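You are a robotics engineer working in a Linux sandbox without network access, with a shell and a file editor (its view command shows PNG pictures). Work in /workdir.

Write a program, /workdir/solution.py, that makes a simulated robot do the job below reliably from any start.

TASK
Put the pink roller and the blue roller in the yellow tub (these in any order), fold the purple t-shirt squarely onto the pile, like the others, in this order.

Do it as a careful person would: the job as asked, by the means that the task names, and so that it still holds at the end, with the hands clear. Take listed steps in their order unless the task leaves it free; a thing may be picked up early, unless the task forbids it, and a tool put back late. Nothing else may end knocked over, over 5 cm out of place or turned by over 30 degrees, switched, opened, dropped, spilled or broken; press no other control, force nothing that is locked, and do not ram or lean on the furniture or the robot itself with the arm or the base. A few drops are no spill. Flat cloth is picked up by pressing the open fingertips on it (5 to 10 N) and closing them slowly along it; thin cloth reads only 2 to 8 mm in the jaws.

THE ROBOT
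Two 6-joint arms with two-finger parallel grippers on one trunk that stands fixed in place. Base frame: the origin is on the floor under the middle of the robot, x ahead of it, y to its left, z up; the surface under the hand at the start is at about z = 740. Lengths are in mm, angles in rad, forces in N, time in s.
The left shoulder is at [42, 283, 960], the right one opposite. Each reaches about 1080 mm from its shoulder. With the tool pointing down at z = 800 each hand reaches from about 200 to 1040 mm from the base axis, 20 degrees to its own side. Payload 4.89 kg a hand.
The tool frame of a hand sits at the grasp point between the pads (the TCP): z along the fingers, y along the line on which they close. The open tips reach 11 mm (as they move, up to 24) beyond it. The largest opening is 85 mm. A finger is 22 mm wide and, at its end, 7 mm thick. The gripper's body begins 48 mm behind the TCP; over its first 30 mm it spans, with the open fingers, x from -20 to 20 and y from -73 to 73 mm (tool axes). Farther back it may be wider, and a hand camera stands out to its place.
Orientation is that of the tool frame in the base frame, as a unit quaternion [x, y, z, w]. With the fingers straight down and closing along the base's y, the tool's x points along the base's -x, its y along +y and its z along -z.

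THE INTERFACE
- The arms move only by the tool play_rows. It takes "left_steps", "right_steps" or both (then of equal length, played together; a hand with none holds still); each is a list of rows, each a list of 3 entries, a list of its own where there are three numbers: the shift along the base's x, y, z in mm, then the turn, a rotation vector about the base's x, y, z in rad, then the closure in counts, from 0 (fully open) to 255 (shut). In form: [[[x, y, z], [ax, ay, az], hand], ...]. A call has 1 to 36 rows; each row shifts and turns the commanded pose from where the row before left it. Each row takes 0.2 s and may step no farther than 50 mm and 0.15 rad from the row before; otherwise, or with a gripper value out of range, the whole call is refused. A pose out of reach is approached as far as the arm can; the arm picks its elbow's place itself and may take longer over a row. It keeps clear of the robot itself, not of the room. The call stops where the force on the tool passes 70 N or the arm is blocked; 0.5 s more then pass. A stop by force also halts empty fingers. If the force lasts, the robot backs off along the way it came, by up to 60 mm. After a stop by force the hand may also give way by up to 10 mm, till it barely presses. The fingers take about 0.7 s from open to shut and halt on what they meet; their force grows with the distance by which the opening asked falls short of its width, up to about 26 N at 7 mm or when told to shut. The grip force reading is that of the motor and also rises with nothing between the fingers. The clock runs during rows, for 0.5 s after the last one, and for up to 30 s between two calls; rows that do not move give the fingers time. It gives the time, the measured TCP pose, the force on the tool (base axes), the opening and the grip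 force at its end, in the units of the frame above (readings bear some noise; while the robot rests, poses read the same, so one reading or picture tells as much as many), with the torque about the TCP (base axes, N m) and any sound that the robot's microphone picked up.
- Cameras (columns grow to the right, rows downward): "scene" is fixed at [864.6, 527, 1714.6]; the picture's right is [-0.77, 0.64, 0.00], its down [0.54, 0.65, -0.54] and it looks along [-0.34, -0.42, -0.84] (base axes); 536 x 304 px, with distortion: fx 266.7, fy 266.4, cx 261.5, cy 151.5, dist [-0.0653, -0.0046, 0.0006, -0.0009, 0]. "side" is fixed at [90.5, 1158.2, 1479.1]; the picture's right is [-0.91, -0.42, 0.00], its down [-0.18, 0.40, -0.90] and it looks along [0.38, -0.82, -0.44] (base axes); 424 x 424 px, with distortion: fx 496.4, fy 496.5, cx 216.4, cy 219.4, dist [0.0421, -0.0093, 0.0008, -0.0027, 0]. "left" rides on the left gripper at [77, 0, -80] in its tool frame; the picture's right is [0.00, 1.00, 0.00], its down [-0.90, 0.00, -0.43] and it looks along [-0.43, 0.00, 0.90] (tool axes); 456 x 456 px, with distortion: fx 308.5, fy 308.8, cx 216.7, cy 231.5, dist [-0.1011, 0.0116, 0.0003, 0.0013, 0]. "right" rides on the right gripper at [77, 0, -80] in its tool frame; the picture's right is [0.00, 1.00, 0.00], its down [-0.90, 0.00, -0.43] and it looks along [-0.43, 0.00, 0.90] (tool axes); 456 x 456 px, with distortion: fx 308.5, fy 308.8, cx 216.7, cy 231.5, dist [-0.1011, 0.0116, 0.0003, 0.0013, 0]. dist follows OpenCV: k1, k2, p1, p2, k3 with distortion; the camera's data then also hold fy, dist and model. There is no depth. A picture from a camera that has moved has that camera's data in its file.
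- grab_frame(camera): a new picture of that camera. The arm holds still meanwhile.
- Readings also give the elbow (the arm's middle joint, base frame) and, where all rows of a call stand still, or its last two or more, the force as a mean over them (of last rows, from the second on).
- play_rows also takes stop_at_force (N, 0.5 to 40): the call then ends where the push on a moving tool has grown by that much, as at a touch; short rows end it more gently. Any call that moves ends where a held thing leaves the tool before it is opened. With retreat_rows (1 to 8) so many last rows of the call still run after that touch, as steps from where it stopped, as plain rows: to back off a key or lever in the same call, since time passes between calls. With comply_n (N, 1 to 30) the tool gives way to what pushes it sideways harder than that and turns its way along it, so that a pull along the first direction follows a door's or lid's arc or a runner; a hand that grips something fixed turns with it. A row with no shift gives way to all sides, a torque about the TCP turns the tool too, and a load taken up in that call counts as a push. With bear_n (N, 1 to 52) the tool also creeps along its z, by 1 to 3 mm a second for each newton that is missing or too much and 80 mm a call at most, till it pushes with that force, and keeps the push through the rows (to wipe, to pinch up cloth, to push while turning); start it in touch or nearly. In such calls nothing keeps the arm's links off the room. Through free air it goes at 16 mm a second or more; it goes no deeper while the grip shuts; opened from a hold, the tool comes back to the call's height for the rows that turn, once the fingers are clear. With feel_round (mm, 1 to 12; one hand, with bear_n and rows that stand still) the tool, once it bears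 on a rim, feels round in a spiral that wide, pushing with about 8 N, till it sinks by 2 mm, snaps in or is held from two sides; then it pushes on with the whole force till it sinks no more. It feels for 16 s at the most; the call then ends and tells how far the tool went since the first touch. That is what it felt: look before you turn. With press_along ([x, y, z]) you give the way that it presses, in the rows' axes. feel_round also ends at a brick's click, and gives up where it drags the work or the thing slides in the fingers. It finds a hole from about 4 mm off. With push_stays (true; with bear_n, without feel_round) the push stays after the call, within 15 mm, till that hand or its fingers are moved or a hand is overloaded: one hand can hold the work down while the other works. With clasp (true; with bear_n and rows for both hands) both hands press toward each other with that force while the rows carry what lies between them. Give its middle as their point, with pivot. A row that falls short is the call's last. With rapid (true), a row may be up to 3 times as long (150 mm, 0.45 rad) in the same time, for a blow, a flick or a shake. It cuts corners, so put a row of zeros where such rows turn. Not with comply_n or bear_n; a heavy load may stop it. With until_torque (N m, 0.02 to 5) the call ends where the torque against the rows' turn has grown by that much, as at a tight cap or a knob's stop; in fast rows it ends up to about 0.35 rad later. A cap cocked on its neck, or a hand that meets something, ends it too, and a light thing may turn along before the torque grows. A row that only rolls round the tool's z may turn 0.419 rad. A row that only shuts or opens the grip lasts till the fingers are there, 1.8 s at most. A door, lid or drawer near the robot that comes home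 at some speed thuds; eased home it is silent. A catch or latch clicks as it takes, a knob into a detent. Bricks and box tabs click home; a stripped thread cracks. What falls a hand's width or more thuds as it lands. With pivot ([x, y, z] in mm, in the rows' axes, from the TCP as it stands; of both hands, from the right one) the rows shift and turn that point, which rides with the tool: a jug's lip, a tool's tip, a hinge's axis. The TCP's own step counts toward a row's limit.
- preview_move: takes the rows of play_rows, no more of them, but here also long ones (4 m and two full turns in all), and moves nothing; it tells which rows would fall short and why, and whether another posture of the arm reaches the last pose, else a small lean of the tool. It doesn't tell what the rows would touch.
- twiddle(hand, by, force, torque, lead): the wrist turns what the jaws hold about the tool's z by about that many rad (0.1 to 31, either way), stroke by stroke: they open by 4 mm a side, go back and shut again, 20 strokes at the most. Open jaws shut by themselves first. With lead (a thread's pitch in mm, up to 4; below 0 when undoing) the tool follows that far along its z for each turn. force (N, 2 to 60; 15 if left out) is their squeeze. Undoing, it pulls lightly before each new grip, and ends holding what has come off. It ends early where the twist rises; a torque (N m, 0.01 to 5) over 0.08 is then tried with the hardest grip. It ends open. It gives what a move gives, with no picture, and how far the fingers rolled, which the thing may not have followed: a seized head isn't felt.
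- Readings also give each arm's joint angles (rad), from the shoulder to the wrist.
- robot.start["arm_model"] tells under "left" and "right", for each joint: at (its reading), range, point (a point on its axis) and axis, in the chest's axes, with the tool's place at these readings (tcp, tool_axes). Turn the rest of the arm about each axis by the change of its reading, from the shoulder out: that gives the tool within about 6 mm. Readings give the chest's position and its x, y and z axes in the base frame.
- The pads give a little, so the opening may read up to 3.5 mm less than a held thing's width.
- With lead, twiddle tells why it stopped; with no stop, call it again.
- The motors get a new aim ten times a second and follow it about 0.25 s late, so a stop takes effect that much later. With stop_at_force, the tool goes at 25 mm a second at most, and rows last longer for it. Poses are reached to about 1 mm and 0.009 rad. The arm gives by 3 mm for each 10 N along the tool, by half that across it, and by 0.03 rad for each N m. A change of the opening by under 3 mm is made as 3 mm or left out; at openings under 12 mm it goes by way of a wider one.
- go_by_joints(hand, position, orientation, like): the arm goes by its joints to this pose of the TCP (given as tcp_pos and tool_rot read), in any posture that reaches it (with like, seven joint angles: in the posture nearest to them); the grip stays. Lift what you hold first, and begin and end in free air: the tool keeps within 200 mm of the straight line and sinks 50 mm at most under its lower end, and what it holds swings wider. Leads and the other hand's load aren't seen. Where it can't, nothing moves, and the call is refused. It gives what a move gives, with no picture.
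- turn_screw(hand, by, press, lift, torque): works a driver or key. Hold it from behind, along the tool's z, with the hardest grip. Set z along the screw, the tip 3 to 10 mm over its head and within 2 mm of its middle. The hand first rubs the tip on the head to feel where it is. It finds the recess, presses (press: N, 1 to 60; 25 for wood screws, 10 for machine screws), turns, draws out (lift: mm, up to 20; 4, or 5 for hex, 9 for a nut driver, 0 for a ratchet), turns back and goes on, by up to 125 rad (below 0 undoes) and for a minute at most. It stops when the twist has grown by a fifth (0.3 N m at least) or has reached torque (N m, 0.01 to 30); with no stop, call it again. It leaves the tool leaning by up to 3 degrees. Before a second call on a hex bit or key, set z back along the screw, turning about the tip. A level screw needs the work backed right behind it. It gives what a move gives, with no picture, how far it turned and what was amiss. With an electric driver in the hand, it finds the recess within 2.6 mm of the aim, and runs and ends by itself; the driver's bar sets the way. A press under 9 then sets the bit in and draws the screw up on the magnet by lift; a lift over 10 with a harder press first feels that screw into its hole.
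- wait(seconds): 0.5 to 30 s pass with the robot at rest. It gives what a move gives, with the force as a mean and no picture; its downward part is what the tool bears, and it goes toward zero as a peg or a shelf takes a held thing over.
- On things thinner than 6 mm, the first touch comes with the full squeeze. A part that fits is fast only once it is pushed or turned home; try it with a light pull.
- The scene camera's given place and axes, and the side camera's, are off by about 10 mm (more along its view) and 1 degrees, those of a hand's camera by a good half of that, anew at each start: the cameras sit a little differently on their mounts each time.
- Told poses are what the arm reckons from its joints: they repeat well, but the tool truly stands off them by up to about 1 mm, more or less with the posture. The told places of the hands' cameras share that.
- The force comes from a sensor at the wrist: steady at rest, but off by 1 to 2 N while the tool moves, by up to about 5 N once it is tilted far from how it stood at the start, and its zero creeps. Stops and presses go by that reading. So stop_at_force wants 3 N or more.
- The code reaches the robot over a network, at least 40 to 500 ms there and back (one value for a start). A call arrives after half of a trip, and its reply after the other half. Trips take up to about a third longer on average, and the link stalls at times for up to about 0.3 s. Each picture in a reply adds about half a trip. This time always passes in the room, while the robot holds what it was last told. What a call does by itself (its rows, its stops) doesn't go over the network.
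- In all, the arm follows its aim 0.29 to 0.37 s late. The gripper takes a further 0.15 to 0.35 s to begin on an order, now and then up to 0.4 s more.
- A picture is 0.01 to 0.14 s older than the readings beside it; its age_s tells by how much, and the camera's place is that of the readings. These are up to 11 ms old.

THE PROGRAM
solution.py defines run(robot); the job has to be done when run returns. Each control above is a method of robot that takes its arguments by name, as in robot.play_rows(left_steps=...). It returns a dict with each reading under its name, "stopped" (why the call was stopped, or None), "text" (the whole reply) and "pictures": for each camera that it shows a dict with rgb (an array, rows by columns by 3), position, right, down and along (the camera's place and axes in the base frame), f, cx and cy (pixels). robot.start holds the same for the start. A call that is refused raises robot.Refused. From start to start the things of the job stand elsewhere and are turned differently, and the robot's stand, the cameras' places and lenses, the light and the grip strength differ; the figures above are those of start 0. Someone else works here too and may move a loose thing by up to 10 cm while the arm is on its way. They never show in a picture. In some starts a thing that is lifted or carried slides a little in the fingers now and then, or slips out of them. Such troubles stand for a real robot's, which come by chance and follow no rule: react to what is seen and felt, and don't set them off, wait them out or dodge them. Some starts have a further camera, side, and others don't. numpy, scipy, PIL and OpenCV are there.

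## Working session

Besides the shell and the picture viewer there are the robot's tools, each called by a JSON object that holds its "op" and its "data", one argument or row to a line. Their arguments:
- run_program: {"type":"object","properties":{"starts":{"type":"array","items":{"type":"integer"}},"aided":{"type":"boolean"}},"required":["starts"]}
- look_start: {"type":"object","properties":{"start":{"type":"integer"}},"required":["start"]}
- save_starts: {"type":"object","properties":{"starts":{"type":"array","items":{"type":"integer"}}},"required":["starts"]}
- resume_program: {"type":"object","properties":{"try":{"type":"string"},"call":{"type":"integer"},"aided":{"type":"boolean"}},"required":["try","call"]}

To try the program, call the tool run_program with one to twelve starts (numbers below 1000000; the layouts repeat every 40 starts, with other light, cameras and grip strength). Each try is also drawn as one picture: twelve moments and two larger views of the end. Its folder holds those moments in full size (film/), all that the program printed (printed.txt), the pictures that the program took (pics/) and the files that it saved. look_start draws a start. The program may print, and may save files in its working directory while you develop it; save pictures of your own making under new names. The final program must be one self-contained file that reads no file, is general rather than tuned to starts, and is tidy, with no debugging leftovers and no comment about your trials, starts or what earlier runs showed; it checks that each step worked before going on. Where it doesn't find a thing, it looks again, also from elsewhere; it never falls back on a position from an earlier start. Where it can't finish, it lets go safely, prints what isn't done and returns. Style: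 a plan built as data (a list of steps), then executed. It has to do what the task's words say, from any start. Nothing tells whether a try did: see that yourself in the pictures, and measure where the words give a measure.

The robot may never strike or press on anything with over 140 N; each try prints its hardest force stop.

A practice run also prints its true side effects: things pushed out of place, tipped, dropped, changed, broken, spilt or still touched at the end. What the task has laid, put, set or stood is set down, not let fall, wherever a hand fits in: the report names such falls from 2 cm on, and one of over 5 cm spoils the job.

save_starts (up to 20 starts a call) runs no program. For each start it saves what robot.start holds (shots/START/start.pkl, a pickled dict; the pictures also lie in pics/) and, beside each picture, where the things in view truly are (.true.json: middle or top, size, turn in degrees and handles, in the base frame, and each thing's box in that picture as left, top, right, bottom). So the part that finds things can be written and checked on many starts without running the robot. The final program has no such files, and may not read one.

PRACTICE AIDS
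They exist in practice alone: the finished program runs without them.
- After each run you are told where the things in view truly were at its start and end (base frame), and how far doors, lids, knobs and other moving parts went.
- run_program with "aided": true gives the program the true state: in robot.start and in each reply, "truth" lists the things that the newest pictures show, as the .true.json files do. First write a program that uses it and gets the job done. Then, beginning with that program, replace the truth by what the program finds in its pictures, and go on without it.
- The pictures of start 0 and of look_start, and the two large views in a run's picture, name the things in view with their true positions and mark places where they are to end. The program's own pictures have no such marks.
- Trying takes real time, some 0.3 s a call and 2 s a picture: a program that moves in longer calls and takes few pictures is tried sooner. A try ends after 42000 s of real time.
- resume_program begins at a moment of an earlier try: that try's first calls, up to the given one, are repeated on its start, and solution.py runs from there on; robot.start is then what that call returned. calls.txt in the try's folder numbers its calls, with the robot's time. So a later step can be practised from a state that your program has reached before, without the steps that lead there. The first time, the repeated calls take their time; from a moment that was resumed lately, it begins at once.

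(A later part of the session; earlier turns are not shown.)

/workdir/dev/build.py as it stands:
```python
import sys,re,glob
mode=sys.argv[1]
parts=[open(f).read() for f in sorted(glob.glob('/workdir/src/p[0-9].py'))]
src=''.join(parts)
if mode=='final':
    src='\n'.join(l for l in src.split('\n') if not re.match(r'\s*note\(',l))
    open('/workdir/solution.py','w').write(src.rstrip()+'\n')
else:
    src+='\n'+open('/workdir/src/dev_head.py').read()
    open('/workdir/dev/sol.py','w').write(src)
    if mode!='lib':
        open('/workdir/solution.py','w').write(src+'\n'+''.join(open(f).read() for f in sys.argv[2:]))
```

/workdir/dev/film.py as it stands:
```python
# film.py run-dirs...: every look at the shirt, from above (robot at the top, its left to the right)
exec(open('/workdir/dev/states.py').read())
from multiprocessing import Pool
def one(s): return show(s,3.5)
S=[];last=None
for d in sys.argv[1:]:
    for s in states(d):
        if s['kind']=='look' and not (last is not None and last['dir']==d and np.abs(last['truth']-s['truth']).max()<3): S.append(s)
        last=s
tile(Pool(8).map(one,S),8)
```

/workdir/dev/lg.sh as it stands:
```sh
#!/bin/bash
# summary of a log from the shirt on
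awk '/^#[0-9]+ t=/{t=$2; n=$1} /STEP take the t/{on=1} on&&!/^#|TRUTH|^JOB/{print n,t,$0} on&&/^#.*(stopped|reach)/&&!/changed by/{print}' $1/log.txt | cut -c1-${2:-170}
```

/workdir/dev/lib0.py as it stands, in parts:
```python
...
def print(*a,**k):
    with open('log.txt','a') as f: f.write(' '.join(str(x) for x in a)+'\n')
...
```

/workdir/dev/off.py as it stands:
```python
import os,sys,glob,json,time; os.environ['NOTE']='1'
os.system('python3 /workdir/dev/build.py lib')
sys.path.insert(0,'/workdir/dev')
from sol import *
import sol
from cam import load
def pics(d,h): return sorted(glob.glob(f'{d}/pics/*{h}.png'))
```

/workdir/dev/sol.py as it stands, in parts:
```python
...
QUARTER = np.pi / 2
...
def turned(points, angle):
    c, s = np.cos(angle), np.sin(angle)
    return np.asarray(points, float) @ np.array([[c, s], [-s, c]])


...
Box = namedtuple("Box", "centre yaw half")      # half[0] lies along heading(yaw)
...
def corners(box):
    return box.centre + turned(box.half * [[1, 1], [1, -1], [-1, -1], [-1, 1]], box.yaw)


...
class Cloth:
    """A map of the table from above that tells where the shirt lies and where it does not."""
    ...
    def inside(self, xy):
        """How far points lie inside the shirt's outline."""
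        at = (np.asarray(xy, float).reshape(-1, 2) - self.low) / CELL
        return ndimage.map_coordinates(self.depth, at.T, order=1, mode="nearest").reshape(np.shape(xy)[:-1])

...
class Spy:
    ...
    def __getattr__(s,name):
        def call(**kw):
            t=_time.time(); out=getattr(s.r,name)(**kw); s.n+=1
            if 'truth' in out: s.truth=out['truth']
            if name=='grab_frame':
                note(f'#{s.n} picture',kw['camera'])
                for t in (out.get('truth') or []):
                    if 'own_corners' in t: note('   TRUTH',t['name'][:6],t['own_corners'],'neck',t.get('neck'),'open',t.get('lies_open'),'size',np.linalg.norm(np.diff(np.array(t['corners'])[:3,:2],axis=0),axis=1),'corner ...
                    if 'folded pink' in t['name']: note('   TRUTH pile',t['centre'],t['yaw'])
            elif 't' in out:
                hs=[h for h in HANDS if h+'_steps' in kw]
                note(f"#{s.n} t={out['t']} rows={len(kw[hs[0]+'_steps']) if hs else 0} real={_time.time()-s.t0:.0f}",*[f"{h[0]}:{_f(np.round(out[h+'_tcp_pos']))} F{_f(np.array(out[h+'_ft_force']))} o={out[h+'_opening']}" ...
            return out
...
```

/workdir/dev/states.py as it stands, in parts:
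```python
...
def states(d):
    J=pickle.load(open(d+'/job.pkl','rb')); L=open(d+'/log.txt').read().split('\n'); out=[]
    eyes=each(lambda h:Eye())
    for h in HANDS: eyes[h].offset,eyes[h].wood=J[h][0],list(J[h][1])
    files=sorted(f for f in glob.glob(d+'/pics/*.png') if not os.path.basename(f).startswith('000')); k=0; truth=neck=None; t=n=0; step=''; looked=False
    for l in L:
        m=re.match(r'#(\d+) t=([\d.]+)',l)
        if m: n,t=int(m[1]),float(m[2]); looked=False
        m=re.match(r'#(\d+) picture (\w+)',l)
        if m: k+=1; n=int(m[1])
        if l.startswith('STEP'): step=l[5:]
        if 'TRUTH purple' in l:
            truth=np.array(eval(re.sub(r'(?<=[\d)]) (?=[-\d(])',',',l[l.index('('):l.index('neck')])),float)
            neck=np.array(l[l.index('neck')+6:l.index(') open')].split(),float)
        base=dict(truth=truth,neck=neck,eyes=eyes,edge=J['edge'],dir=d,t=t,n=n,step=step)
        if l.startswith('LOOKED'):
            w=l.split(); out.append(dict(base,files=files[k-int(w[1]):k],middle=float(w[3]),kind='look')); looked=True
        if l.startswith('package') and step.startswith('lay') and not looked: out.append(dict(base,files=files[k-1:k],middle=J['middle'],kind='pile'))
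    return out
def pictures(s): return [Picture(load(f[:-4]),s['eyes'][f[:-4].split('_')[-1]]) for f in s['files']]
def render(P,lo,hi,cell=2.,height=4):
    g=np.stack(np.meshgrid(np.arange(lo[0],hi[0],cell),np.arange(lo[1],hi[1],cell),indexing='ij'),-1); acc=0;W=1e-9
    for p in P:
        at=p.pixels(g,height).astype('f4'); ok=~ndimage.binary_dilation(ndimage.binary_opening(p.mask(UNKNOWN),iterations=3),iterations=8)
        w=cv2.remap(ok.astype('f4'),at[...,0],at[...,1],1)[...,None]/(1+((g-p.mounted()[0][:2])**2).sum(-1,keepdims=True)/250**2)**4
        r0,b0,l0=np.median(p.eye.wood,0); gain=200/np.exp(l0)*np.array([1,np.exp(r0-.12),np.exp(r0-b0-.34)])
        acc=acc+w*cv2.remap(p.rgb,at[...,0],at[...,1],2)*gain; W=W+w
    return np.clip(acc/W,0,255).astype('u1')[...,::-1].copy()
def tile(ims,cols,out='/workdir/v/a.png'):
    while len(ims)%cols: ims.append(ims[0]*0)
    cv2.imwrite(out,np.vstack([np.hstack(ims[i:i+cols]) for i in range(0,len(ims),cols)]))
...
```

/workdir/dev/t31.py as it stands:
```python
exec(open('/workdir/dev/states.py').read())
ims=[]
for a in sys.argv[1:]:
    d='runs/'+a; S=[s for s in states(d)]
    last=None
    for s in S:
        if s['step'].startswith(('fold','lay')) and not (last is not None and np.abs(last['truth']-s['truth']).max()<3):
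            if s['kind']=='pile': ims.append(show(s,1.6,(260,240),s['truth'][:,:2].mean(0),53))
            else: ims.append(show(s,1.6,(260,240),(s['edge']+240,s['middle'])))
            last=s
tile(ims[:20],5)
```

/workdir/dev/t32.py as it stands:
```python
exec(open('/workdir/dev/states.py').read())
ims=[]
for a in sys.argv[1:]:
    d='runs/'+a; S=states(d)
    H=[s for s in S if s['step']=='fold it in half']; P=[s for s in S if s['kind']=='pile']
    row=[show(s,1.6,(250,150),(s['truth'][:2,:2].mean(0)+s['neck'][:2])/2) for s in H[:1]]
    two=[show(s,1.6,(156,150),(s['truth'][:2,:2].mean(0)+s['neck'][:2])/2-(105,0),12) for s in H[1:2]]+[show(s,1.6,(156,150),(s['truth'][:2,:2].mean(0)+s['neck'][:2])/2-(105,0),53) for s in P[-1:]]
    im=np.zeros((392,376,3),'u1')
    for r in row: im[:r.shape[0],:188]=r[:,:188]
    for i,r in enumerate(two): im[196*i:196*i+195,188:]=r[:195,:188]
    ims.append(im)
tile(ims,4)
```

```bash
cd /workdir; cat > dev/pk.sh <<'EOF'
#!/bin/bash
# sizes at the strip / package / pile stages
for d in "$@"; do echo "== $d $(grep -c SETBACK $d/log.txt) setbacks"; awk '/TRUTH purple/{t=$0; sub(/.*size/,"size",t); sub(/corners.*top/,"top",t)} /^strip|^package|^on pile/{print substr($0,1,60), (/^on/?"":"| " t)}' $d/log.txt | uniq | tail -${N:-6}; done
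EOF
chmod +x dev/pk.sh; dev/pk.sh runs/025_*; python3 dev/t32.py $(cd runs; ls -d 025_* | grep -v "169\|154\|156")
```

```text
== runs/025_start151 0 setbacks
strip ([744 -59] 0.05 [240 98]) | size [172 471] top 786
package ([650 -68] 0 [117 101]) 0.933 | size [214 182] top 790
package ([650 -68] 0 [117 101]) 0.932 | size [214 182] top 790
package ([885 -187] -0.0377 [118 113]) 0.901 | size [220 191] top 825
on pile [2.71 4] -0.00507 4.69 
== runs/025_start152 0 setbacks
strip ([749 14] 0.0853 [242 96]) | size [164 473] top 774
package ([642 -0.225] 0.0233 [118 100]) 0.932 | size [190 217] top 787
package ([642 -0.579] 0.0322 [117 100]) 0.936 | size [190 217] top 787
package ([887 -198] 0 [122 108]) 0.921 | size [189 216] top 820
on pile [5.08 -0.204] 0.0439 9.94 
== runs/025_start153 0 setbacks
strip ([731 7.07] 0.0223 [243 96]) | size [161 462] top 784
package ([629 8.18] 0.0213 [114 99]) 0.923 | size [185 190] top 795
package ([629 8.53] 0.0286 [114 98]) 0.922 | size [185 190] top 795
package ([890 -197] -0.037 [121 103]) 0.922 | size [209 185] top 818
on pile [7.12 -3.04] 0.0099 8.28 
== runs/025_start154 4 setbacks
== runs/025_start155 0 setbacks
strip ([558 -17] 0.0971 [246 103]) | size [156 472] top 768
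package ([675 -5.25] 0.133 [119 106]) 0.924 | size [200 229] top 779
package ([676 -5.09] 0.133 [119 107]) 0.926 | size [200 229] top 779
package ([689 -354] -0.0164 [120 114]) 0.896 | size [226 173] top 819
on pile [5.7 1.97] 0.0296 9.02 
== runs/025_start156 4 setbacks
== runs/025_start159 0 setbacks
package ([715 -10] -0.159 [114 109]) 0.914 | size [215 193] top 794
package ([946 -106] 0.0435 [124 111]) 0.875 | size [192 215] top 825
on pile [17 -0.426] 0.0367 21 
package ([946 -106] 0.0435 [124 111]) 0.875 | size [192 215] top 825
package ([926 -102] 0 [128 116]) 0.87 | size [191 222] top 822
on pile [-2.62 3.55] -0.00678 4.44 
== runs/025_start160 0 setbacks
strip ([645 -21] -0.139 [242 102]) | size [452 195] top 787
package ([640 -9.67] -0.137 [112 105]) 0.95 | size [205 195] top 796
package ([640 -10] -0.133 [112 104]) 0.953 | size [205 195] top 796
package ([791 -339] -0.0526 [118 106]) 0.918 | size [219 195] top 821
on pile [8.73 -8.73] -0.000475 9.22 
== runs/025_start162 0 setbacks
strip ([655 4] 0.0414 [240 101]) | size [176 467] top 777
package ([631 -6] 0 [114 110]) 0.933 | size [204 199] top 793
package ([630 -6] 0 [113 110]) 0.944 | size [204 199] top 793
package ([788 -316] -0.0684 [118 113]) 0.937 | size [214 224] top 821
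on pile [5.29 3.28] -0.0151 6.82 
== runs/025_start169 2 setbacks
== runs/025_start178 0 setbacks
strip ([474 -30] 0.095 [242 96]) | size [165 470] top 788
package ([633 -21] 0.322 [123 98]) 0.885 | size [196 225] top 791
package ([632 -21] 0.322 [123 98]) 0.885 | size [196 225] top 791
package ([584 -384] -0.0624 [120 106]) 0.936 | size [226 173] top 818
on pile [0.404 0.141] -0.0128 1.76 
== runs/025_start185 0 setbacks
strip ([695 0.956] 0.0809 [242 103]) | size [151 466] top 779
package ([651 -17] -0.0454 [120 109]) 0.893 | size [211 212] top 791
package ([651 -17] -0.0476 [120 109]) 0.889 | size [211 212] top 791
package ([841 -266] 0 [121 110]) 0.909 | size [217 212] top 821
on pile [6.31 -2.17] 0.054 13 
```

View /workdir/v/a.png

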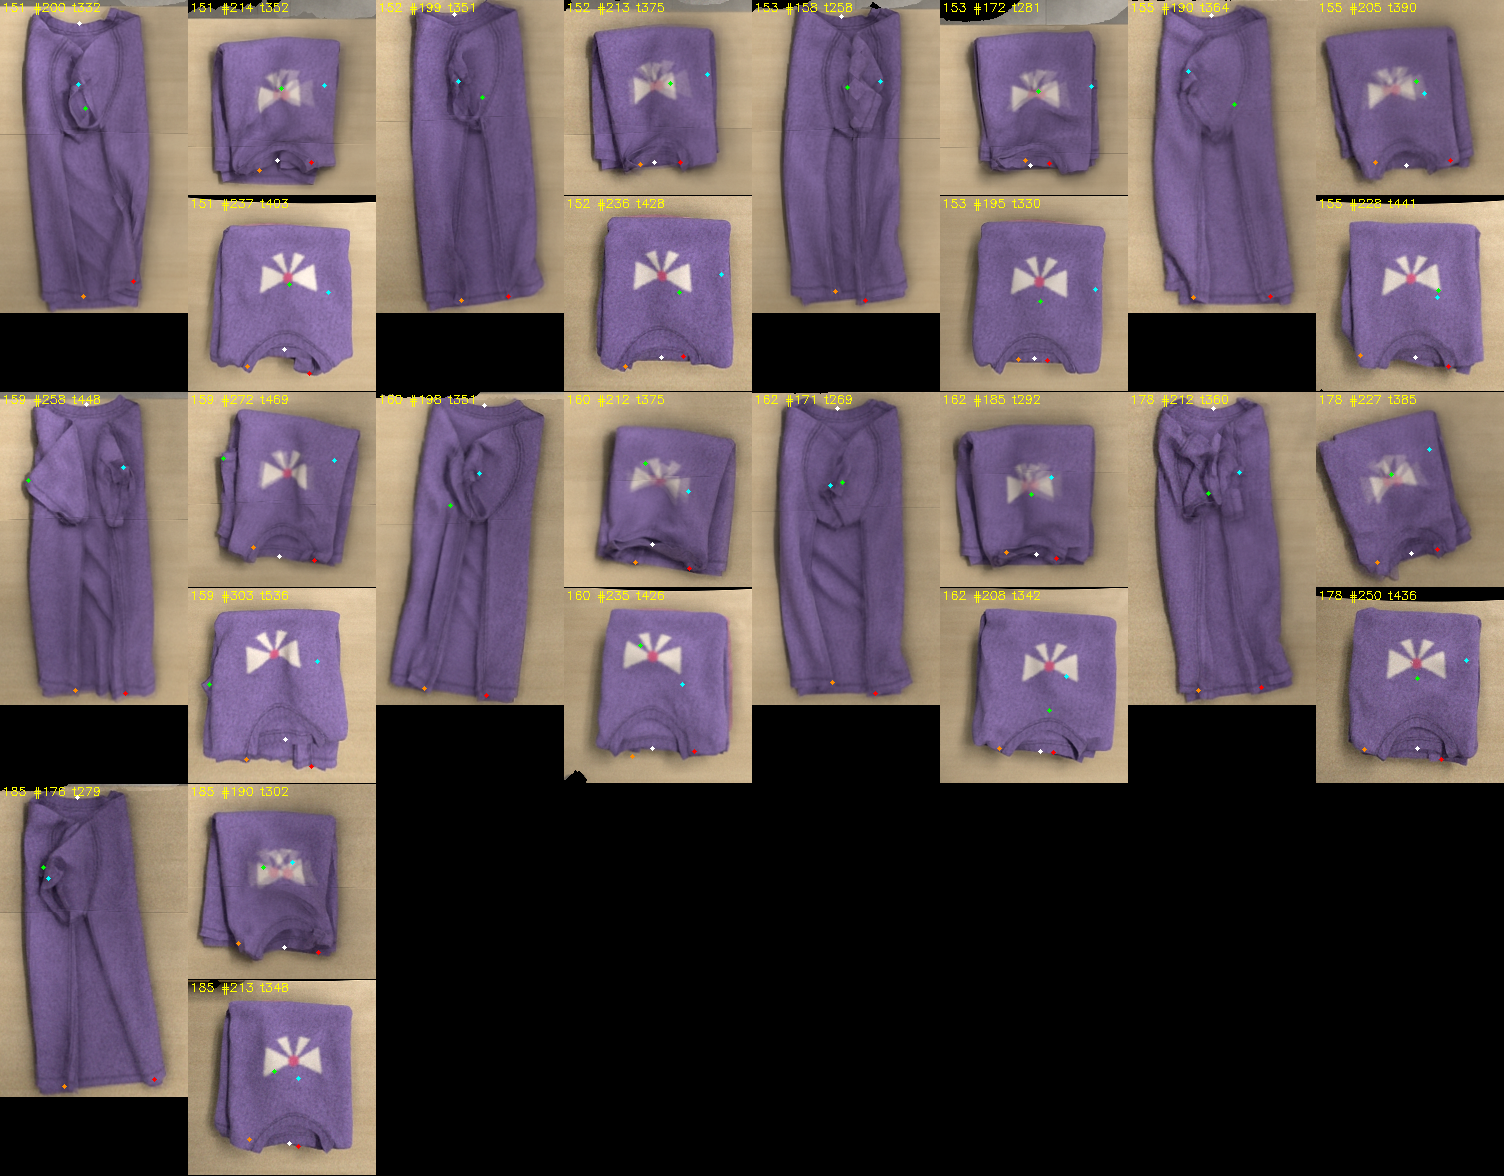

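```bash
cd /workdir && python3 dev/build.py lib >/dev/null; cat > dev/t33.py <<'EOF'
exec(open('/workdir/dev/states.py').read())
ims=[]
for a in sys.argv[1:]:
    d='runs/'+a; P=[s for s in states(d) if s['kind']=='pile']
    if not P: continue
    s=P[-1]; L=open(d+'/log.txt').read().split('\n'); i=[k for k,l in enumerate(L) if l.startswith(f"#{s['n']} picture")][0]
    tl=[l for l in L[i:i+4] if 'TRUTH purple' in l][0]; C=np.array(eval(re.sub(r'(?<=[\d)]) (?=[-\d(])',',',tl[tl.index('corners')+8:tl.index(' top')])),float)
    pl=[l for l in L[:i+4] if 'TRUTH pile' in l][-1]; w=pl.replace('(',' ').replace(')',' ').split(); pc=np.array(w[2:4],float); py=np.radians(float(w[5]))+QUARTER
    pic=pictures(s); c=Cloth(pic,pc-250,pc+250,53); lo=np.round(pc-150)
    im=render(pic,lo,lo+300,1.,53)
    for p in C: cv2.circle(im,tuple(int(v) for v in (p[:2]-lo)[::-1]),2,(0,255,255),-1)
    cv2.polylines(im,[(corners(Box(pc,py,np.array([122,107.5])))-lo)[:,::-1].astype('i4')],True,(0,255,0),1)
    q=turned(c.points-pc,-py)
    print(a[-3:],'inside',c.inside(C[:,:2]).round(),'z',C[:,2]-740,'outline x',q[:,0].min().round(),q[:,0].max().round(),'y',q[:,1].min().round(),q[:,1].max().round(), 'truth', turned(C[:,:2]-pc,-py).round().tolist())
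    cv2.putText(im,a[-3:],(2,11),0,.4,(0,255,255),1); ims.append(im)
tile(ims,5)
EOF
python3 dev/t33.py $(cd runs; ls -d 025_*)
```

```text
151 inside [ -2. -10.   0.   1.] z [59. 40. 47. 58.] outline x -114.0 123.0 y -109.0 118.0 truth [[-102.0, -92.0], [117.0, -103.0], [111.0, 88.0], [-107.0, 107.0]]
152 inside [ 5.  3. -3.  4.] z [60. 50. 45. 42.] outline x -117.0 131.0 y -111.0 109.0 truth [[-108.0, 92.0], [-102.0, -97.0], [114.0, -105.0], [117.0, 88.0]]
153 inside [1. 6. 7. 2.] z [55. 57. 38. 65.] outline x -113.0 130.0 y -110.0 98.0 truth [[-104.0, -99.0], [106.0, -100.0], [118.0, 84.0], [-106.0, 90.0]]
155 inside [ 0.  4. -4. -2.] z [62. 66. 51. 54.] outline x -113.0 127.0 y -114.0 116.0 truth [[-107.0, -104.0], [117.0, -79.0], [129.0, 94.0], [-100.0, 105.0]]
159 inside [ 0. -2. -3. -3.] z [60. 50. 49. 48.] outline x -128.0 129.0 y -112.0 119.0 truth [[-120.0, 107.0], [-121.0, -84.0], [99.0, -113.0], [124.0, 102.0]]
160 inside [  6.  -4. -10.  -6.] z [65. 35. 48. 50.] outline x -108.0 127.0 y -123.0 90.0 truth [[-99.0, -101.0], [120.0, -109.0], [123.0, 86.0], [-97.0, 85.0]]
162 inside [ 1. -6. -3. -2.] z [58. 34. 55. 49.] outline x -114.0 126.0 y -116.0 112.0 truth [[-110.0, -99.0], [104.0, -116.0], [104.0, 108.0], [-100.0, 110.0]]
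178 inside [ 4. -8. -4. -2.] z [66. 37. 48. 48.] outline x -120.0 125.0 y -104.0 105.0 truth [[-109.0, -92.0], [117.0, -85.0], [129.0, 88.0], [-103.0, 104.0]]
185 inside [  3. -13.   6.   3.] z [59. 32. 67. 54.] outline x -112.0 130.0 y -114.0 106.0 truth [[-103.0, -97.0], [114.0, -111.0], [110.0, 101.0], [-105.0, 93.0]]
```

View /workdir/v/a.png

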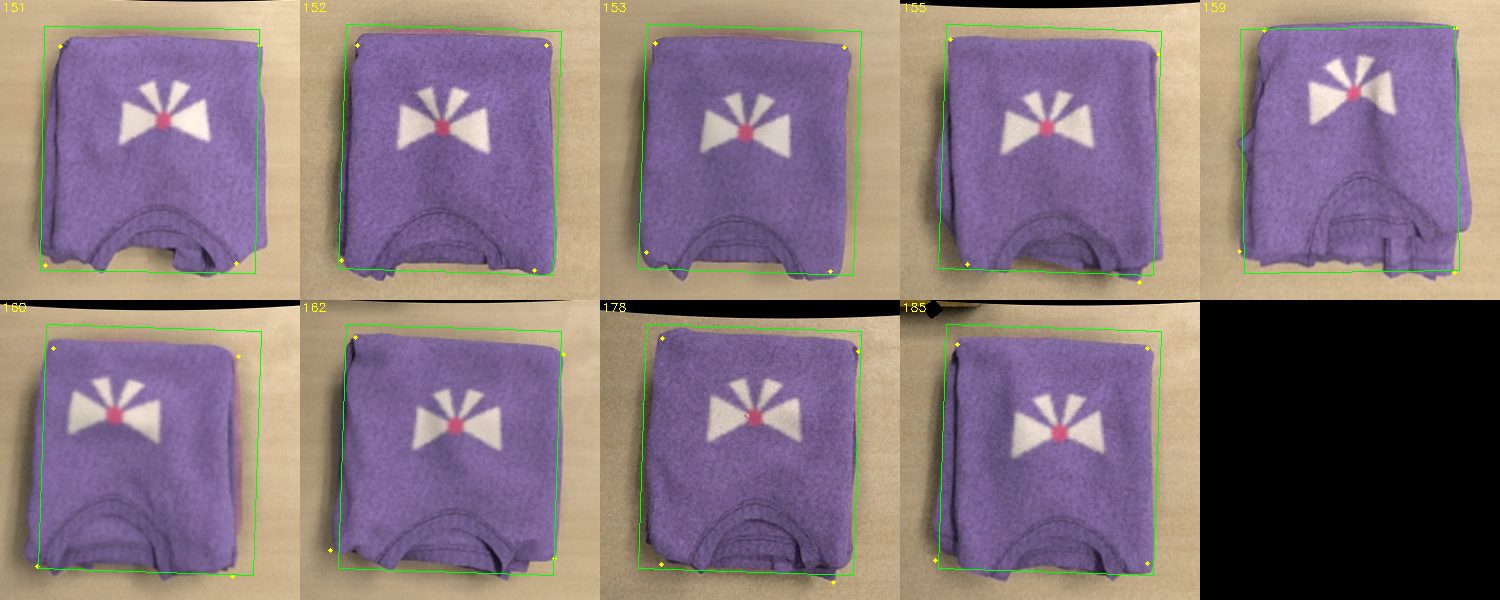

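```bash
cd /workdir && for s in 154 156 169; do echo "== $s"; dev/lg.sh runs/025_start$s 200 | grep -v "LOOKED\|check\|Traceback\|File\|^#[0-9]* t=[0-9.]*  \|basket\|width" | sed 's/approached as far as the arm can//' | head -75; done
```

```text
== 154
#51 t=87.8 STEP take the t-shirt out
#56 t=98.0 middle -106 -248 -106
#59 t=110.3 corner left [609 -148]
#65 t=127.9 corner right [597 -172]
#73 t=149.7 STEP spread the t-shirt out
#77 t=155.7 fit ([489 117] [-0.438 -0.899]) 0.408 area 90932 motif 0
#77 t=155.7 collar [438 -250] [-0.869 0.494] 2.72 area 90932
#77 t=155.7 edge ends 10 [[415 -292] [587 -34]]
#91 t=187.8 fit ([510 -366] [-0.0966 0.995]) 0.0855 area 152812 motif 2264
#91 t=187.8 collar [535 -339] [-0.0804 0.997] 1.33 area 152812
#91 t=187.8 edge ends 9.49 [[319 -340] [597 -334]]
#91 t=187.8 by shoulders {left:[642 -285] right:[424 -327]} False True
#107 t=226.2 fit ([309 -78] [0.998 -0.0582]) 0.0905 area 147876 motif 0
#107 t=226.2 collar [317 -86] [0.999 -0.0345] 1.98 area 147876
#107 t=226.2 edge ends 9.6 [[755 -252] [789 20]]
#107 t=226.2 by shoulders {left:[349 30] right:[345 -190]} False True
#121 t=259.9 fit ([320 -90] [0.996 -0.0931]) 0.0788 area 148844 motif 0
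#121 t=259.9 collar [322 -108] [1 -0.0167] 1.71 area 148844
#121 t=259.9 edge ends 9.01 [[767 -258] [795 34]]
#121 t=259.9 by shoulders {left:[363 32] right:[361 -248]} False True
#135 t=292.5 fit ([316 -100] [1 0.0106]) 0.0255 area 165444 motif 0
#135 t=292.5 STEP fold its right side in
#141 t=301.2 side -1 218 [163 464] (-0.0625 198) (187 215 218 196 171 171 172 172 169)
#146 t=311.0 fold right (194 137) (8.43 132) [448 -107 758 0.0384 0.023 -0.6]
#152 t=322.9 side -1 100 [167 432] (-0.0593 197) (95 95 98 100 107 121 150 166 157)
#158 t=333.2 fold right [156 412] (46 463) [779 -141 751 -0.422 -0.184 -0.411]
#164 t=345.7 side -1 99 [77 489] (0.00327 186) (99 97 98 98 97 97 94 90 87)
#164 t=345.7 STEP fold its left side in
#170 t=353.6 side 1 218 [184 478] (0.0235 -101) (160 184 209 218 176 180 182 184 185)
#175 t=362.6 fold left (194 150) (7.99 132) [447 -93 758 -0.0624 0.0374 0.599]
#181 t=374.5 side 1 98 [175 408] (-0.0218 -83) (98 95 91 84 93 126 154 175 129)
#187 t=384.8 SETBACK fold its left side in the left hand has no cloth
#189 t=388.6 STEP fold its left side in
#193 t=395.3 side 1 98 [175 408] (0.000149 -95) (97 95 90 82 93 126 153 175 128)
#199 t=405.6 SETBACK fold its left side in the left hand has no cloth
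#201 t=409.3 STEP fold its left side in
#205 t=415.5 side 1 97 [175 406] (-0.00111 -95) (97 97 90 82 93 126 154 175 129)
#211 t=424.8 SETBACK fold its left side in the left hand has no cloth
#213 t=428.6 STEP fold its left side in
#217 t=434.7 side 1 97 [175 408] (-0.000786 -95) (97 95 90 82 93 126 154 175 129)
#223 t=444.0 SETBACK fold its left side in the left hand has no cloth
#225 t=447.8 STEP spread the t-shirt out
#229 t=454.7 fit ([787 3.14] [-0.932 -0.361]) 0.392 area 94500 motif 0
#229 t=454.7 collar [321 -101] [1 -6.12e-17] 1.75 area 94500
#229 t=454.7 edge ends 11 [[801 -166] [721 86]]
#229 t=454.7 corner right [803 -164]
#237 t=476.1 corner left [525 8.47]
#249 t=505.2 fit ([384 163] [0.232 -0.973]) 0.34 area 101788 motif 944
#249 t=505.2 collar [559 30] [-0.757 -0.654] 1.87 area 101788
#249 t=505.2 edge ends 11 [[605 -254] [597 -14]]
#249 t=505.2 by shoulders {left:[437 109] right:[605 -115]} False True
#263 t=539.8 fit ([296 -99] [0.999 -0.0344]) 0.12 area 142852 motif 0
#263 t=539.8 collar [520 77] [-0.454 -0.891] 3.08 area 142852
#263 t=539.8 edge ends 8.43 [[763 -276] [761 40]]
#277 t=571.2 fit ([786 -111] [-1 0.000248]) 0.084 area 146952 motif 2972
#277 t=571.2 collar [762 -127] [-0.996 0.0905] 1.64 area 146952
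#277 t=571.2 edge ends 11 [[325 -276] [591 -322]]
#277 t=571.2 by shoulders {left:[720 18] right:[705 -262]} False True
#289 t=600.8 <run_path>.Late
#289 t=600.8 
== 156
#51 t=83.3 STEP take the t-shirt out
#56 t=94.2 middle 18 18 40
#59 t=107.2 corner left [480 -28]
#65 t=125.2 corner right [464 -100]
#73 t=147.8 STEP spread the t-shirt out
#77 t=154.4 fit ([410 267] [-0.614 -0.79]) 0.483 area 79220 motif 0
#77 t=154.4 collar [172 2.56] [1 -6.12e-17] 1.29 area 79220
#77 t=154.4 edge ends 9.31 [[458 122] [252 328]]
#77 t=154.4 by shoulders {left:[206 143] right:[220 -137]} False False
#80 t=160.3 rows=14 real=1601 l:[206 143 812] F[-0.4 0.6 0] o=40.2 r:[219 -136 802] F[0.2 0.2 0] o=40.2   left hand out of reach, : row 14 (row 14: the arm would meet t
#80 t=160.3 SETBACK spread the t-shirt out the move ended early: out of reach
#82 t=164.2 STEP spread the t-shirt out
#86 t=170.9 fit ([394 276] [-0.567 -0.824]) 0.484 area 79200 motif 0
#86 t=170.9 collar [173 3.56] [1 -0.0179] 1.55 area 79200
#86 t=170.9 edge ends 9.54 [[456 128] [250 328]]
#86 t=170.9 by shoulders {left:[206 143] right:[220 -137]} False False
#89 t=175.8 rows=14 real=1614 l:[205 143 812] F[0.2 0 0.1] o=40.2 r:[220 -138 786] F[0.4 0 -0.4] o=40.2   left hand out of reach, : row 14 (row 14: the arm would meet t
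#89 t=175.8 SETBACK spread the t-shirt out the move ended early: out of reach
#91 t=179.0 STEP spread the t-shirt out
#95 t=185.9 fit ([410 265] [-0.608 -0.794]) 0.483 area 79180 motif 0
#95 t=185.9 collar [173 4.56] [1 -0.0182] 1.72 area 79180
#95 t=185.9 edge ends 9.4 [[458 122] [248 326]]
#95 t=185.9 by shoulders {left:[207 144] right:[220 -136]} False False
#98 t=190.9 rows=14 real=1627 l:[206 144 812] F[0 -0.2 0] o=39.8 r:[220 -137 787] F[0.1 0.1 -0.1] o=40.6   left hand out of reach, : row 14 (row 14: the arm would meet 
#98 t=190.9 SETBACK spread the t-shirt out the move ended early: out of reach
#100 t=194.2 STEP spread the t-shirt out
#104 t=200.9 fit ([409 266] [-0.604 -0.797]) 0.482 area 79228 motif 0
#104 t=200.9 collar [172 3.56] [1 -6.12e-17] 1.4 area 79228
#104 t=200.9 edge ends 9.53 [[456 128] [250 328]]
#104 t=200.9 by shoulders {left:[206 144] right:[220 -136]} False False
#107 t=206.1 rows=14 real=1641 l:[206 143 813] F[-0.4 -0.3 0.1] o=40.2 r:[221 -137 786] F[0.1 -0.4 0] o=40.6   left hand out of reach, : row 14 (row 14: the arm would m
#107 t=206.1 SETBACK spread the t-shirt out the move ended early: out of reach
#109 t=209.2 STEP take the t-shirt out
#120 t=227.6 middle 18 18 40
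#123 t=239.2 corner left [410 -128]
#129 t=258.0 corner right [540 -80]
#137 t=281.8 STEP spread the t-shirt out
#141 t=287.9 fit ([415 -109] [-0.338 0.941]) 0.341 area 106628 motif 0
#141 t=287.9 collar [440 257] [-0.732 -0.681] 0.284 area 106628
#141 t=287.9 edge ends 9.92 [[544 -18] [480 214]]
#141 t=287.9 by shoulders {left:[499 119] right:[307 323]} True False
#155 t=320.2 fit ([209 11] [1 -0.0248]) 0.0331 area 160500 motif 2676
#155 t=320.2 edge ends 7.84 [[678 -166] [682 150]]
#155 t=320.2 by shoulders {left:[258 -130] right:[254 150]} True True
#178 t=379.8 fit ([209 31] [1 -0.0131]) 0.105 area 152612 motif 0
#178 t=379.8 collar [410 227] [-0.527 -0.85] 3.96 area 152612
#178 t=379.8 edge ends 8.5 [[648 -144] [658 200]]
#178 t=379.8 by shoulders {left:[268 141] right:[264 -79]} False True
#191 t=409.0 fit ([208 9.67] [0.998 0.0594]) 0.104 area 141364 motif 0
#191 t=409.0 collar [290 160] [0.687 -0.727] 4.18 area 141364
#191 t=409.0 edge ends 8.21 [[654 -136] [656 204]]
#191 t=409.0 by shoulders {left:[264 153] right:[265 -127]} False True
#205 t=440.3 fit ([198 34] [1 0.0053]) 0.0913 area 152016 motif 0
#205 t=440.3 collar [393 -168] [-0.61 0.793] 3.73 area 152016
#205 t=440.3 edge ends 8.35 [[652 -130] [656 210]]
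#219 t=468.7 fit ([679 12] [-1 0.00218]) 0.0871 area 151056 motif 2964
#219 t=468.7 collar [663 0.559] [-1 0.0189] 0.802 area 151056
#219 t=468.7 edge ends 11 [[226 -148] [506 -218]]
#219 t=468.7 by shoulders {left:[613 142] right:[602 -138]} False True
#233 t=499.9 fit ([210 4.14] [0.999 0.0396]) 0.0658 area 154688 motif 0
#233 t=499.9 collar [244 -94] [0.97 0.243] 2.61 area 154688
#233 t=499.9 edge ends 11 [[656 -146] [668 186]]
#233 t=499.9 by shoulders {left:[262 116] right:[258 -104]} False True
#247 t=530.8 fit ([215 23] [1 0.0119]) 0.0537 area 152528 motif 0
#247 t=530.8 edge ends 11 [[672 -128] [670 192]]
#247 t=530.8 by shoulders {left:[258 163] right:[263 -117]} False True
#261 t=562.0 fit ([213 2.74] [1 0.0113]) 0.0271 area 162588 motif 0
#261 t=562.0 STEP fold its right side in
#267 t=570.6 side -1 211 [160 456] (-0.177 231) (178 200 211 185 162 167 169 172 168)
#272 t=579.4 fold right (187 143) (15 132) [345 -11 758 0.0727 0.0436 -0.598]
#278 t=590.6 side -1 117 [158 442] (-0.179 232) (100 110 115 117 126 139 153 166 162)
#283 t=599.0 fold right [147 422] (46 462) [675 -38 751 -0.366 -0.161 -0.42]
#286 t=606.3 <run_path>.Late
#286 t=606.3 
== 169
#51 t=72.4 STEP take the t-shirt out
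#56 t=82.5 middle 0 -45 77
#59 t=94.5 corner left [701 -52]
#65 t=110.8 corner right [687 -68]
#73 t=131.4 STEP spread the t-shirt out
#77 t=135.8 fit ([582 212] [-0.504 -0.864]) 0.447 area 84956 motif 0
#77 t=135.8 collar [527 -161] [-0.92 0.392] 3.25 area 84956
#77 t=135.8 edge ends 8.26 [[673 60] [425 254]]
#92 t=165.4 fit ([587 -204] [-0.00216 1]) 0.311 area 106128 motif 320
#92 t=165.4 collar [630 -153] [0.0611 0.998] 3.07 area 106128
#92 t=165.4 edge ends 9.77 [[423 -162] [743 -126]]
#106 t=193.7 fit ([643 263] [-0.137 -0.991]) 0.116 area 149844 motif 0
#106 t=193.7 collar [643 239] [-0.159 -0.987] 0.527 area 149844
#106 t=193.7 by shoulders {left:[772 162] right:[496 206]} True True
#114 t=209.3 rows=16 real=2566 l:[581 71 1002] F[-22 4.9 2.4] o=3.1 r:[637 37 1002] F[23 -4 -4] o=2.9   left hand out of reach, : row 8 (row 8: the arm would meet the o
#114 t=209.3 SETBACK spread the t-shirt out the move ended early: out of reach
#115 t=210.2 rows=2 real=2583 l:[581 71 1002] F[-24 5 3.5] o=3.1   left hand out of reach, : row 1 (row 1: the arm would meet the other arm; short by 43.0 mm and 0.122 
#116 t=211.2 rows=3 real=2600 l:[581 72 1000] F[-25 3.7 6] o=3.1   left hand out of reach, : row 1 (row 1: the arm would meet the other arm; short by 41.0 mm and 0.07 r
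#117 t=212.1 rows=5 real=2616 l:[581 72 1000] F[-25 4 6.6] o=3.1 {stop_at_force:5}  left hand out of reach, : row 1 (row 1: the arm would meet the other arm; short by 4
#122 t=222.9 STEP spread the t-shirt out
#126 t=229.3 fit ([584 220] [-0.0129 -1]) 0.533 area 71652 motif 0
#126 t=229.3 edge ends 11 [[747 -154] [653 138]]
#140 t=256.6 fit ([619 -216] [-0.545 0.838]) 0.458 area 83516 motif 0
#140 t=256.6 collar [567 130] [-0.96 -0.28] 3.78 area 83516
#140 t=256.6 edge ends 11 [[673 -88] [531 232]]
#140 t=256.6 corner right [673 -90]
#147 t=275.0 corner left [625 116]
#159 t=298.6 fit ([443 268] [0.311 -0.95]) 0.358 area 99600 motif 0
#159 t=298.6 collar [640 112] [-0.999 0.0468] 3.72 area 99600
#159 t=298.6 edge ends 7.83 [[419 -232] [683 -116]]
#174 t=328.9 fit ([886 -22] [-0.999 0.0423]) 0.205 area 121976 motif 2448
#174 t=328.9 collar [823 -137] [-0.736 0.677] 1.88 area 121976
#174 t=328.9 edge ends 9.36 [[823 126] [431 150]]
#174 t=328.9 by shoulders {left:[851 -34] right:[721 -173]} False True
#187 t=356.3 fit ([422 51] [0.978 -0.207]) 0.247 area 115708 motif 0
#187 t=356.3 collar [832 -102] [-0.76 0.649] 2.72 area 115708
#187 t=356.3 edge ends 11 [[489 -144] [763 -188]]
#202 t=388.2 fit ([650 255] [-0.166 -0.986]) 0.0804 area 155284 motif 0
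#202 t=388.2 collar [555 237] [0.0468 -0.999] 1.91 area 155284
#202 t=388.2 by shoulders {left:[780 184] right:[503 224]} True True
#210 t=404.0 rows=16 real=4620 l:[573 96 983] F[-21 -14 11] o=2.3 r:[639 52 998] F[20 14 -11] o=2.3   left hand out of reach, : row 8 (row 8: the arm would meet the oth
#210 t=404.0 SETBACK spread the t-shirt out the move ended early: out of reach
#211 t=404.9 rows=2 real=4628 l:[576 97 983] F[-37 -12 11] o=2.3   left hand out of reach, : row 1 (row 1: the arm would meet the other arm; short by 38.0 mm and 0.087 
#212 t=405.9 rows=3 real=4637 l:[576 97 983] F[-27 -13 10] o=2.3   left hand out of reach, : row 1 (row 1: the arm would meet the other arm; short by 37.0 mm and 0.07 r
#218 t=416.7 STEP spread the t-shirt out
#222 t=423.2 fit ([659 -305] [-0.437 0.899]) 0.463 area 82396 motif 0
#222 t=423.2 collar [487 84] [0.919 -0.394] 2.97 area 82396
#222 t=423.2 edge ends 9.55 [[425 -158] [725 -222]]
#237 t=456.7 fit ([889 25] [-1 -0.0206]) 0.0231 area 163432 motif 0
#237 t=456.7 edge ends 11 [[707 226] [431 182]]
#237 t=456.7 by shoulders {left:[845 -116] right:[843 164]} True True
#259 t=506.4 fit ([410 -12] [1 0.0212]) 0.108 area 153432 motif 0
#259 t=506.4 collar [591 -208] [-0.492 0.871] 3.69 area 153432
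#259 t=506.4 edge ends 7.83 [[861 -174] [869 162]]
#273 t=531.1 fit ([888 -20] [-1 0.0184]) 0.0646 area 157020 motif 2908
#273 t=531.1 collar [873 -38] [-0.999 0.037] 1.22 area 157020
#273 t=531.1 by shoulders {left:[841 88] right:[819 -161]} False True
#287 t=558.5 fit ([415 31] [1 -0.022]) 0.0218 area 161836 motif 0
#287 t=558.5 STEP fold its right side in
#293 t=563.9 side -1 224 [159 457] (-0.125 214) (174 203 224 193 166 167 169 171 164)
#298 t=572.2 fold right (200 148) (2.05 132) [547 26 758 0.0569 0.0341 -0.599]
#304 t=581.4 side -1 107 [150 421] (-0.127 215) (102 103 104 107 106 124 145 151 120)
#309 t=589.1 fold right [139 401] (46 459) [873 -25 751 -0.583 0.112 -0.201]
#315 t=597.6 side -1 107 [79 487] (-0.0797 207) (106 107 106 103 102 99 96 93 90)
#315 t=597.6 STEP fold its left side in
#318 t=600.1 <run_path>.Late
#318 t=600.1 
```

```bash
cd /workdir && python3 dev/film.py runs/025_start154 runs/025_start156
```

```text
(no output)
```

View /workdir/v/a.png

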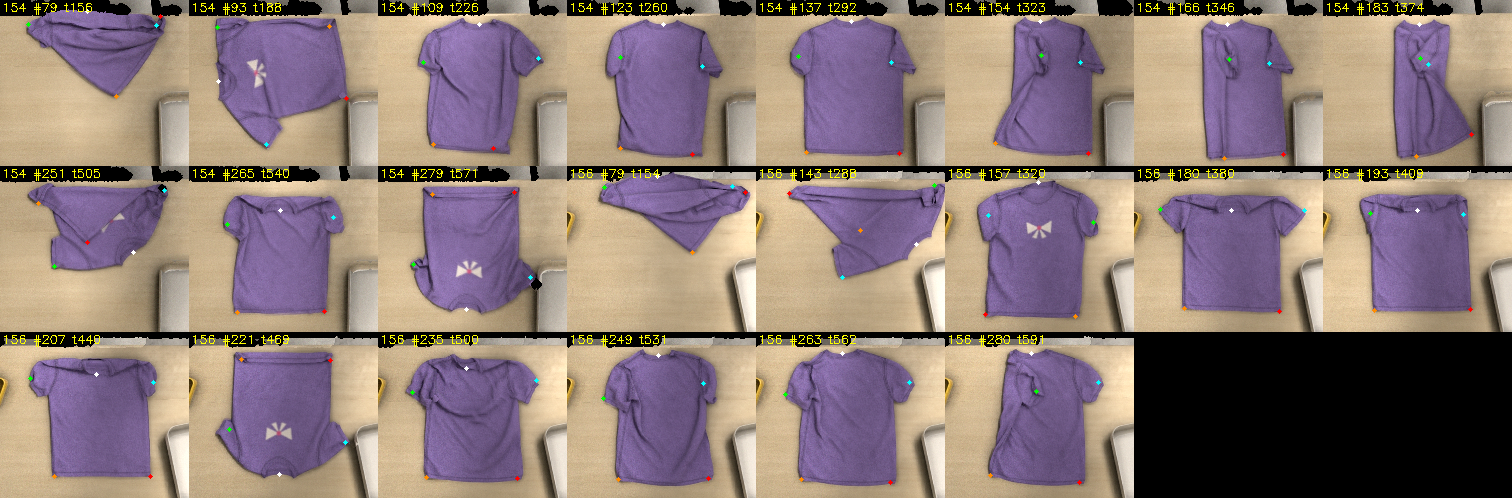

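```bash
cd /workdir && for d in runs/024_* runs/025_*; do echo "$d: $(dev/lg.sh $d 200 | awk '/STEP fold its right/{exit} / fit /{printf "%s ", $(NF-4)} /by shoulders/{printf "S%s%s ", substr($(NF-1),1,1), substr($NF,1,1)} /SETBACK/{printf "X "} / corner /{printf "c "}')"; done; grep -A14 "^#181 " runs/025_start154/log.txt | grep -v TRUTH | cut -c1-220
```

```text
runs/024_start120: c c 0.195 0.0787 SFT 0.0165 
runs/024_start122: c c 0.497 0.146 SFT 0.0736 SFT 0.0701 SFT 0.0275 
runs/024_start123: c c 0.42 0.107 SFT 0.0116 
runs/024_start125: c c 0.355 SFF 0.0267 
runs/024_start128: c c 0.5 0.042 SFT 0.0159 
runs/024_start129: c c 0.486 0.108 SFT 0.0291 
runs/024_start130: c c 0.394 0.175 SFT 0.0197 
runs/024_start133: c c 0.233 SFT 0.0531 SFT 0.0741 SFT 0.0707 SFT 0.0125 
runs/024_start138: c c 0.511 0.0489 SFT 0.0761 SFT 0.071 SFT 0.0482 
runs/024_start139: c c 0.212 0.213 SFT 0.0253 
runs/024_start142: c c 0.541 0.396 STF 0.0163 
runs/024_start145: c c 0.512 0.298 SFT 0.0243 
runs/025_start151: c c 0.423 0.0907 SFT 0.0755 0.127 SFT 0.0363 
runs/025_start152: c c 0.196 0.127 SFT 0.0628 SFT 0.0787 SFT 0.0432 
runs/025_start153: c c 0.295 SFT 0.0299 
runs/025_start154: c c 0.408 0.0855 SFT 0.0905 SFT 0.0788 SFT 0.0255 
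runs/025_start155: c c 0.394 0.0768 SFT 0.0527 SFT 0.0591 SFT 0.0339 
runs/025_start156: c c 0.483 SFF X 0.484 SFF X 0.483 SFF X 0.482 SFF X c c 0.341 STF 0.0331 STT 0.105 SFT 0.104 SFT 0.0913 0.0871 SFT 0.0658 SFT 0.0537 SFT 0.0271 
runs/025_start159: c c 0.391 STF 0.134 SFF 0.204 SFF 0.164 0.211 SFT 0.199 SFF 0.111 SFT 0.0608 SFT 0.0581 
runs/025_start160: c c 0.498 0.0788 SFT 0.12 SFT 0.0587 SFT 0.0296 
runs/025_start162: c c 0.209 0.0662 SFT 0.015 
runs/025_start169: c c 0.447 0.311 0.116 STT X 0.533 0.458 c c 0.358 0.205 SFT 0.247 0.0804 STT X 0.463 0.0231 STT 0.108 0.0646 SFT 0.0218 
runs/025_start178: c c 0.46 0.0751 SFT 0.0779 SFT 0.144 SFF 0.0814 SFT 0.0607 
runs/025_start185: c c 0.387 0.0755 0.0325 SFT 0.0146 
#181 t=374.5 rows=6 real=3683 l:[729 35 1110] F[1.1 -0.2 0.9] o=85.2 r:[744 -246 1108] F[0.3 0.3 0.2] o=85.2  
#182 picture left
#183 picture right
LOOKED 4 293 -106
check 1 4.19 9.26
side 1 98 [175 408] (-0.0218 -83) (98 95 91 84 93 126 154 175 129)
#184 t=379.9 rows=11 real=3688 l:[700 75 784] F[0.7 0.2 1.5] o=40.3 r:[476 -536 1094] F[0.4 1.4 -0.4] o=85.2  
#185 t=381.6 rows=1 real=3689 l:[701 75 779] F[0.9 -0.9 2] o=40.3 {stop_at_force:12} stopped in row 1 (left hand): the force on the tool changed by as much
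#186 t=382.8 rows=1 real=3690 l:[701 76 779] F[1.7 -1.6 6.8] o=40.3  
#187 t=384.8 rows=2 real=3696 l:[700 76 778] F[-2.3 0.1 6.7] o=0.0  
SETBACK fold its left side in the left hand has no cloth
#188 t=387.0 rows=1 real=3699 l:[700 76 779] F[0.5 -0.1 1.6] o=45.6 r:[476 -536 1094] F[0.6 0.7 -0.4] o=85.2  
#189 t=388.6 rows=3 real=3700 l:[700 76 894] F[0.6 0.5 0.9] o=45.6 r:[476 -536 1094] F[0.6 0.8 0.1] o=85.2  
```

```bash
cd /workdir && python3 dev/t31.py 025_start159 025_start178; for s in 159 178 160; do echo "== $s"; dev/lg.sh runs/025_start$s 170 | grep " side -\?1 \| fold [lr]\| hem " | sed 's/\[\([-0-9. ]*\)\]$//' | cut -d' ' -f1,3-; done
```

```text
== 159
#197 side -1 184 [144 465] (0.0129 163) (165 171 182 182 160 159 151 148 148)
#202 fold right (160 144) (42 132) 
#208 side -1 109 [152 435] (0.0142 162) (102 97 109 92 108 125 139 152 150)
#215 fold right [141 415] (46 462) 
#221 side -1 111 [78 484] (0.0187 162) (102 97 111 98 100 99 97 93 86)
#227 side 1 179 [166 479] (0.0287 -105) (155 172 177 178 163 168 169 168 169)
#232 fold left (155 147) (47 132) 
#238 side 1 89 [185 424] (-0.00998 -88) (87 80 72 89 104 120 147 179 163)
#244 fold left [174 404] (46 462) 
#250 side 1 91 [96 479] (-0.000369 -95) (82 84 87 91 92 98 98 97 98)
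#262 hem 244 271 242
== 178
#152 side -1 205 [136 466] (-0.0543 186) (156 186 205 186 148 145 147 147 140)
#157 fold right (181 150) (21 132) 
#163 side -1 112 [142 446] (-0.0533 186) (110 110 105 98 96 110 133 139 142)
#169 fold right [131 426] (46 461) 
#175 side -1 112 [63 489] (-0.0236 180) (111 112 109 108 106 99 92 83 76)
#181 side 1 203 [156 487] (0.1 -125) (176 203 200 194 172 171 169 165 163)
#186 fold left (179 135) (23 132) 
#192 side 1 89 [163 454] (-0.00892 -91) (88 89 86 85 89 115 135 154 165)
#198 fold left [152 434] (46 461) 
#204 side 1 90 [90 475] (0.0156 -97) (89 90 86 86 90 87 84 80 93)
#217 hem 483 278 471
== 160
#139 side -1 187 [158 466] (-0.183 235) (135 166 180 186 176 175 173 166 163)
#144 fold right (163 150) (39 132) 
#150 side -1 105 [172 418] (-0.168 223) (105 105 102 96 113 135 154 172 142)
#155 fold right [161 398] (46 460) 
#161 side -1 104 [106 470] (-0.18 223) (99 100 102 104 101 97 104 108 110)
#167 side 1 228 [166 470] (-0.0192 -97) (198 224 226 165 167 168 169 171 171)
#173 fold left (204 124) (-1.78 124) 
#179 side 1 92 [153 436] (-0.0206 -86) (89 90 89 92 94 97 113 147 153)
#184 fold left [142 416] (46 460) 
#190 side 1 91 [97 476] (-0.0218 -90) (89 89 88 91 95 100 104 105 105)
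#202 hem 337 252 339
```

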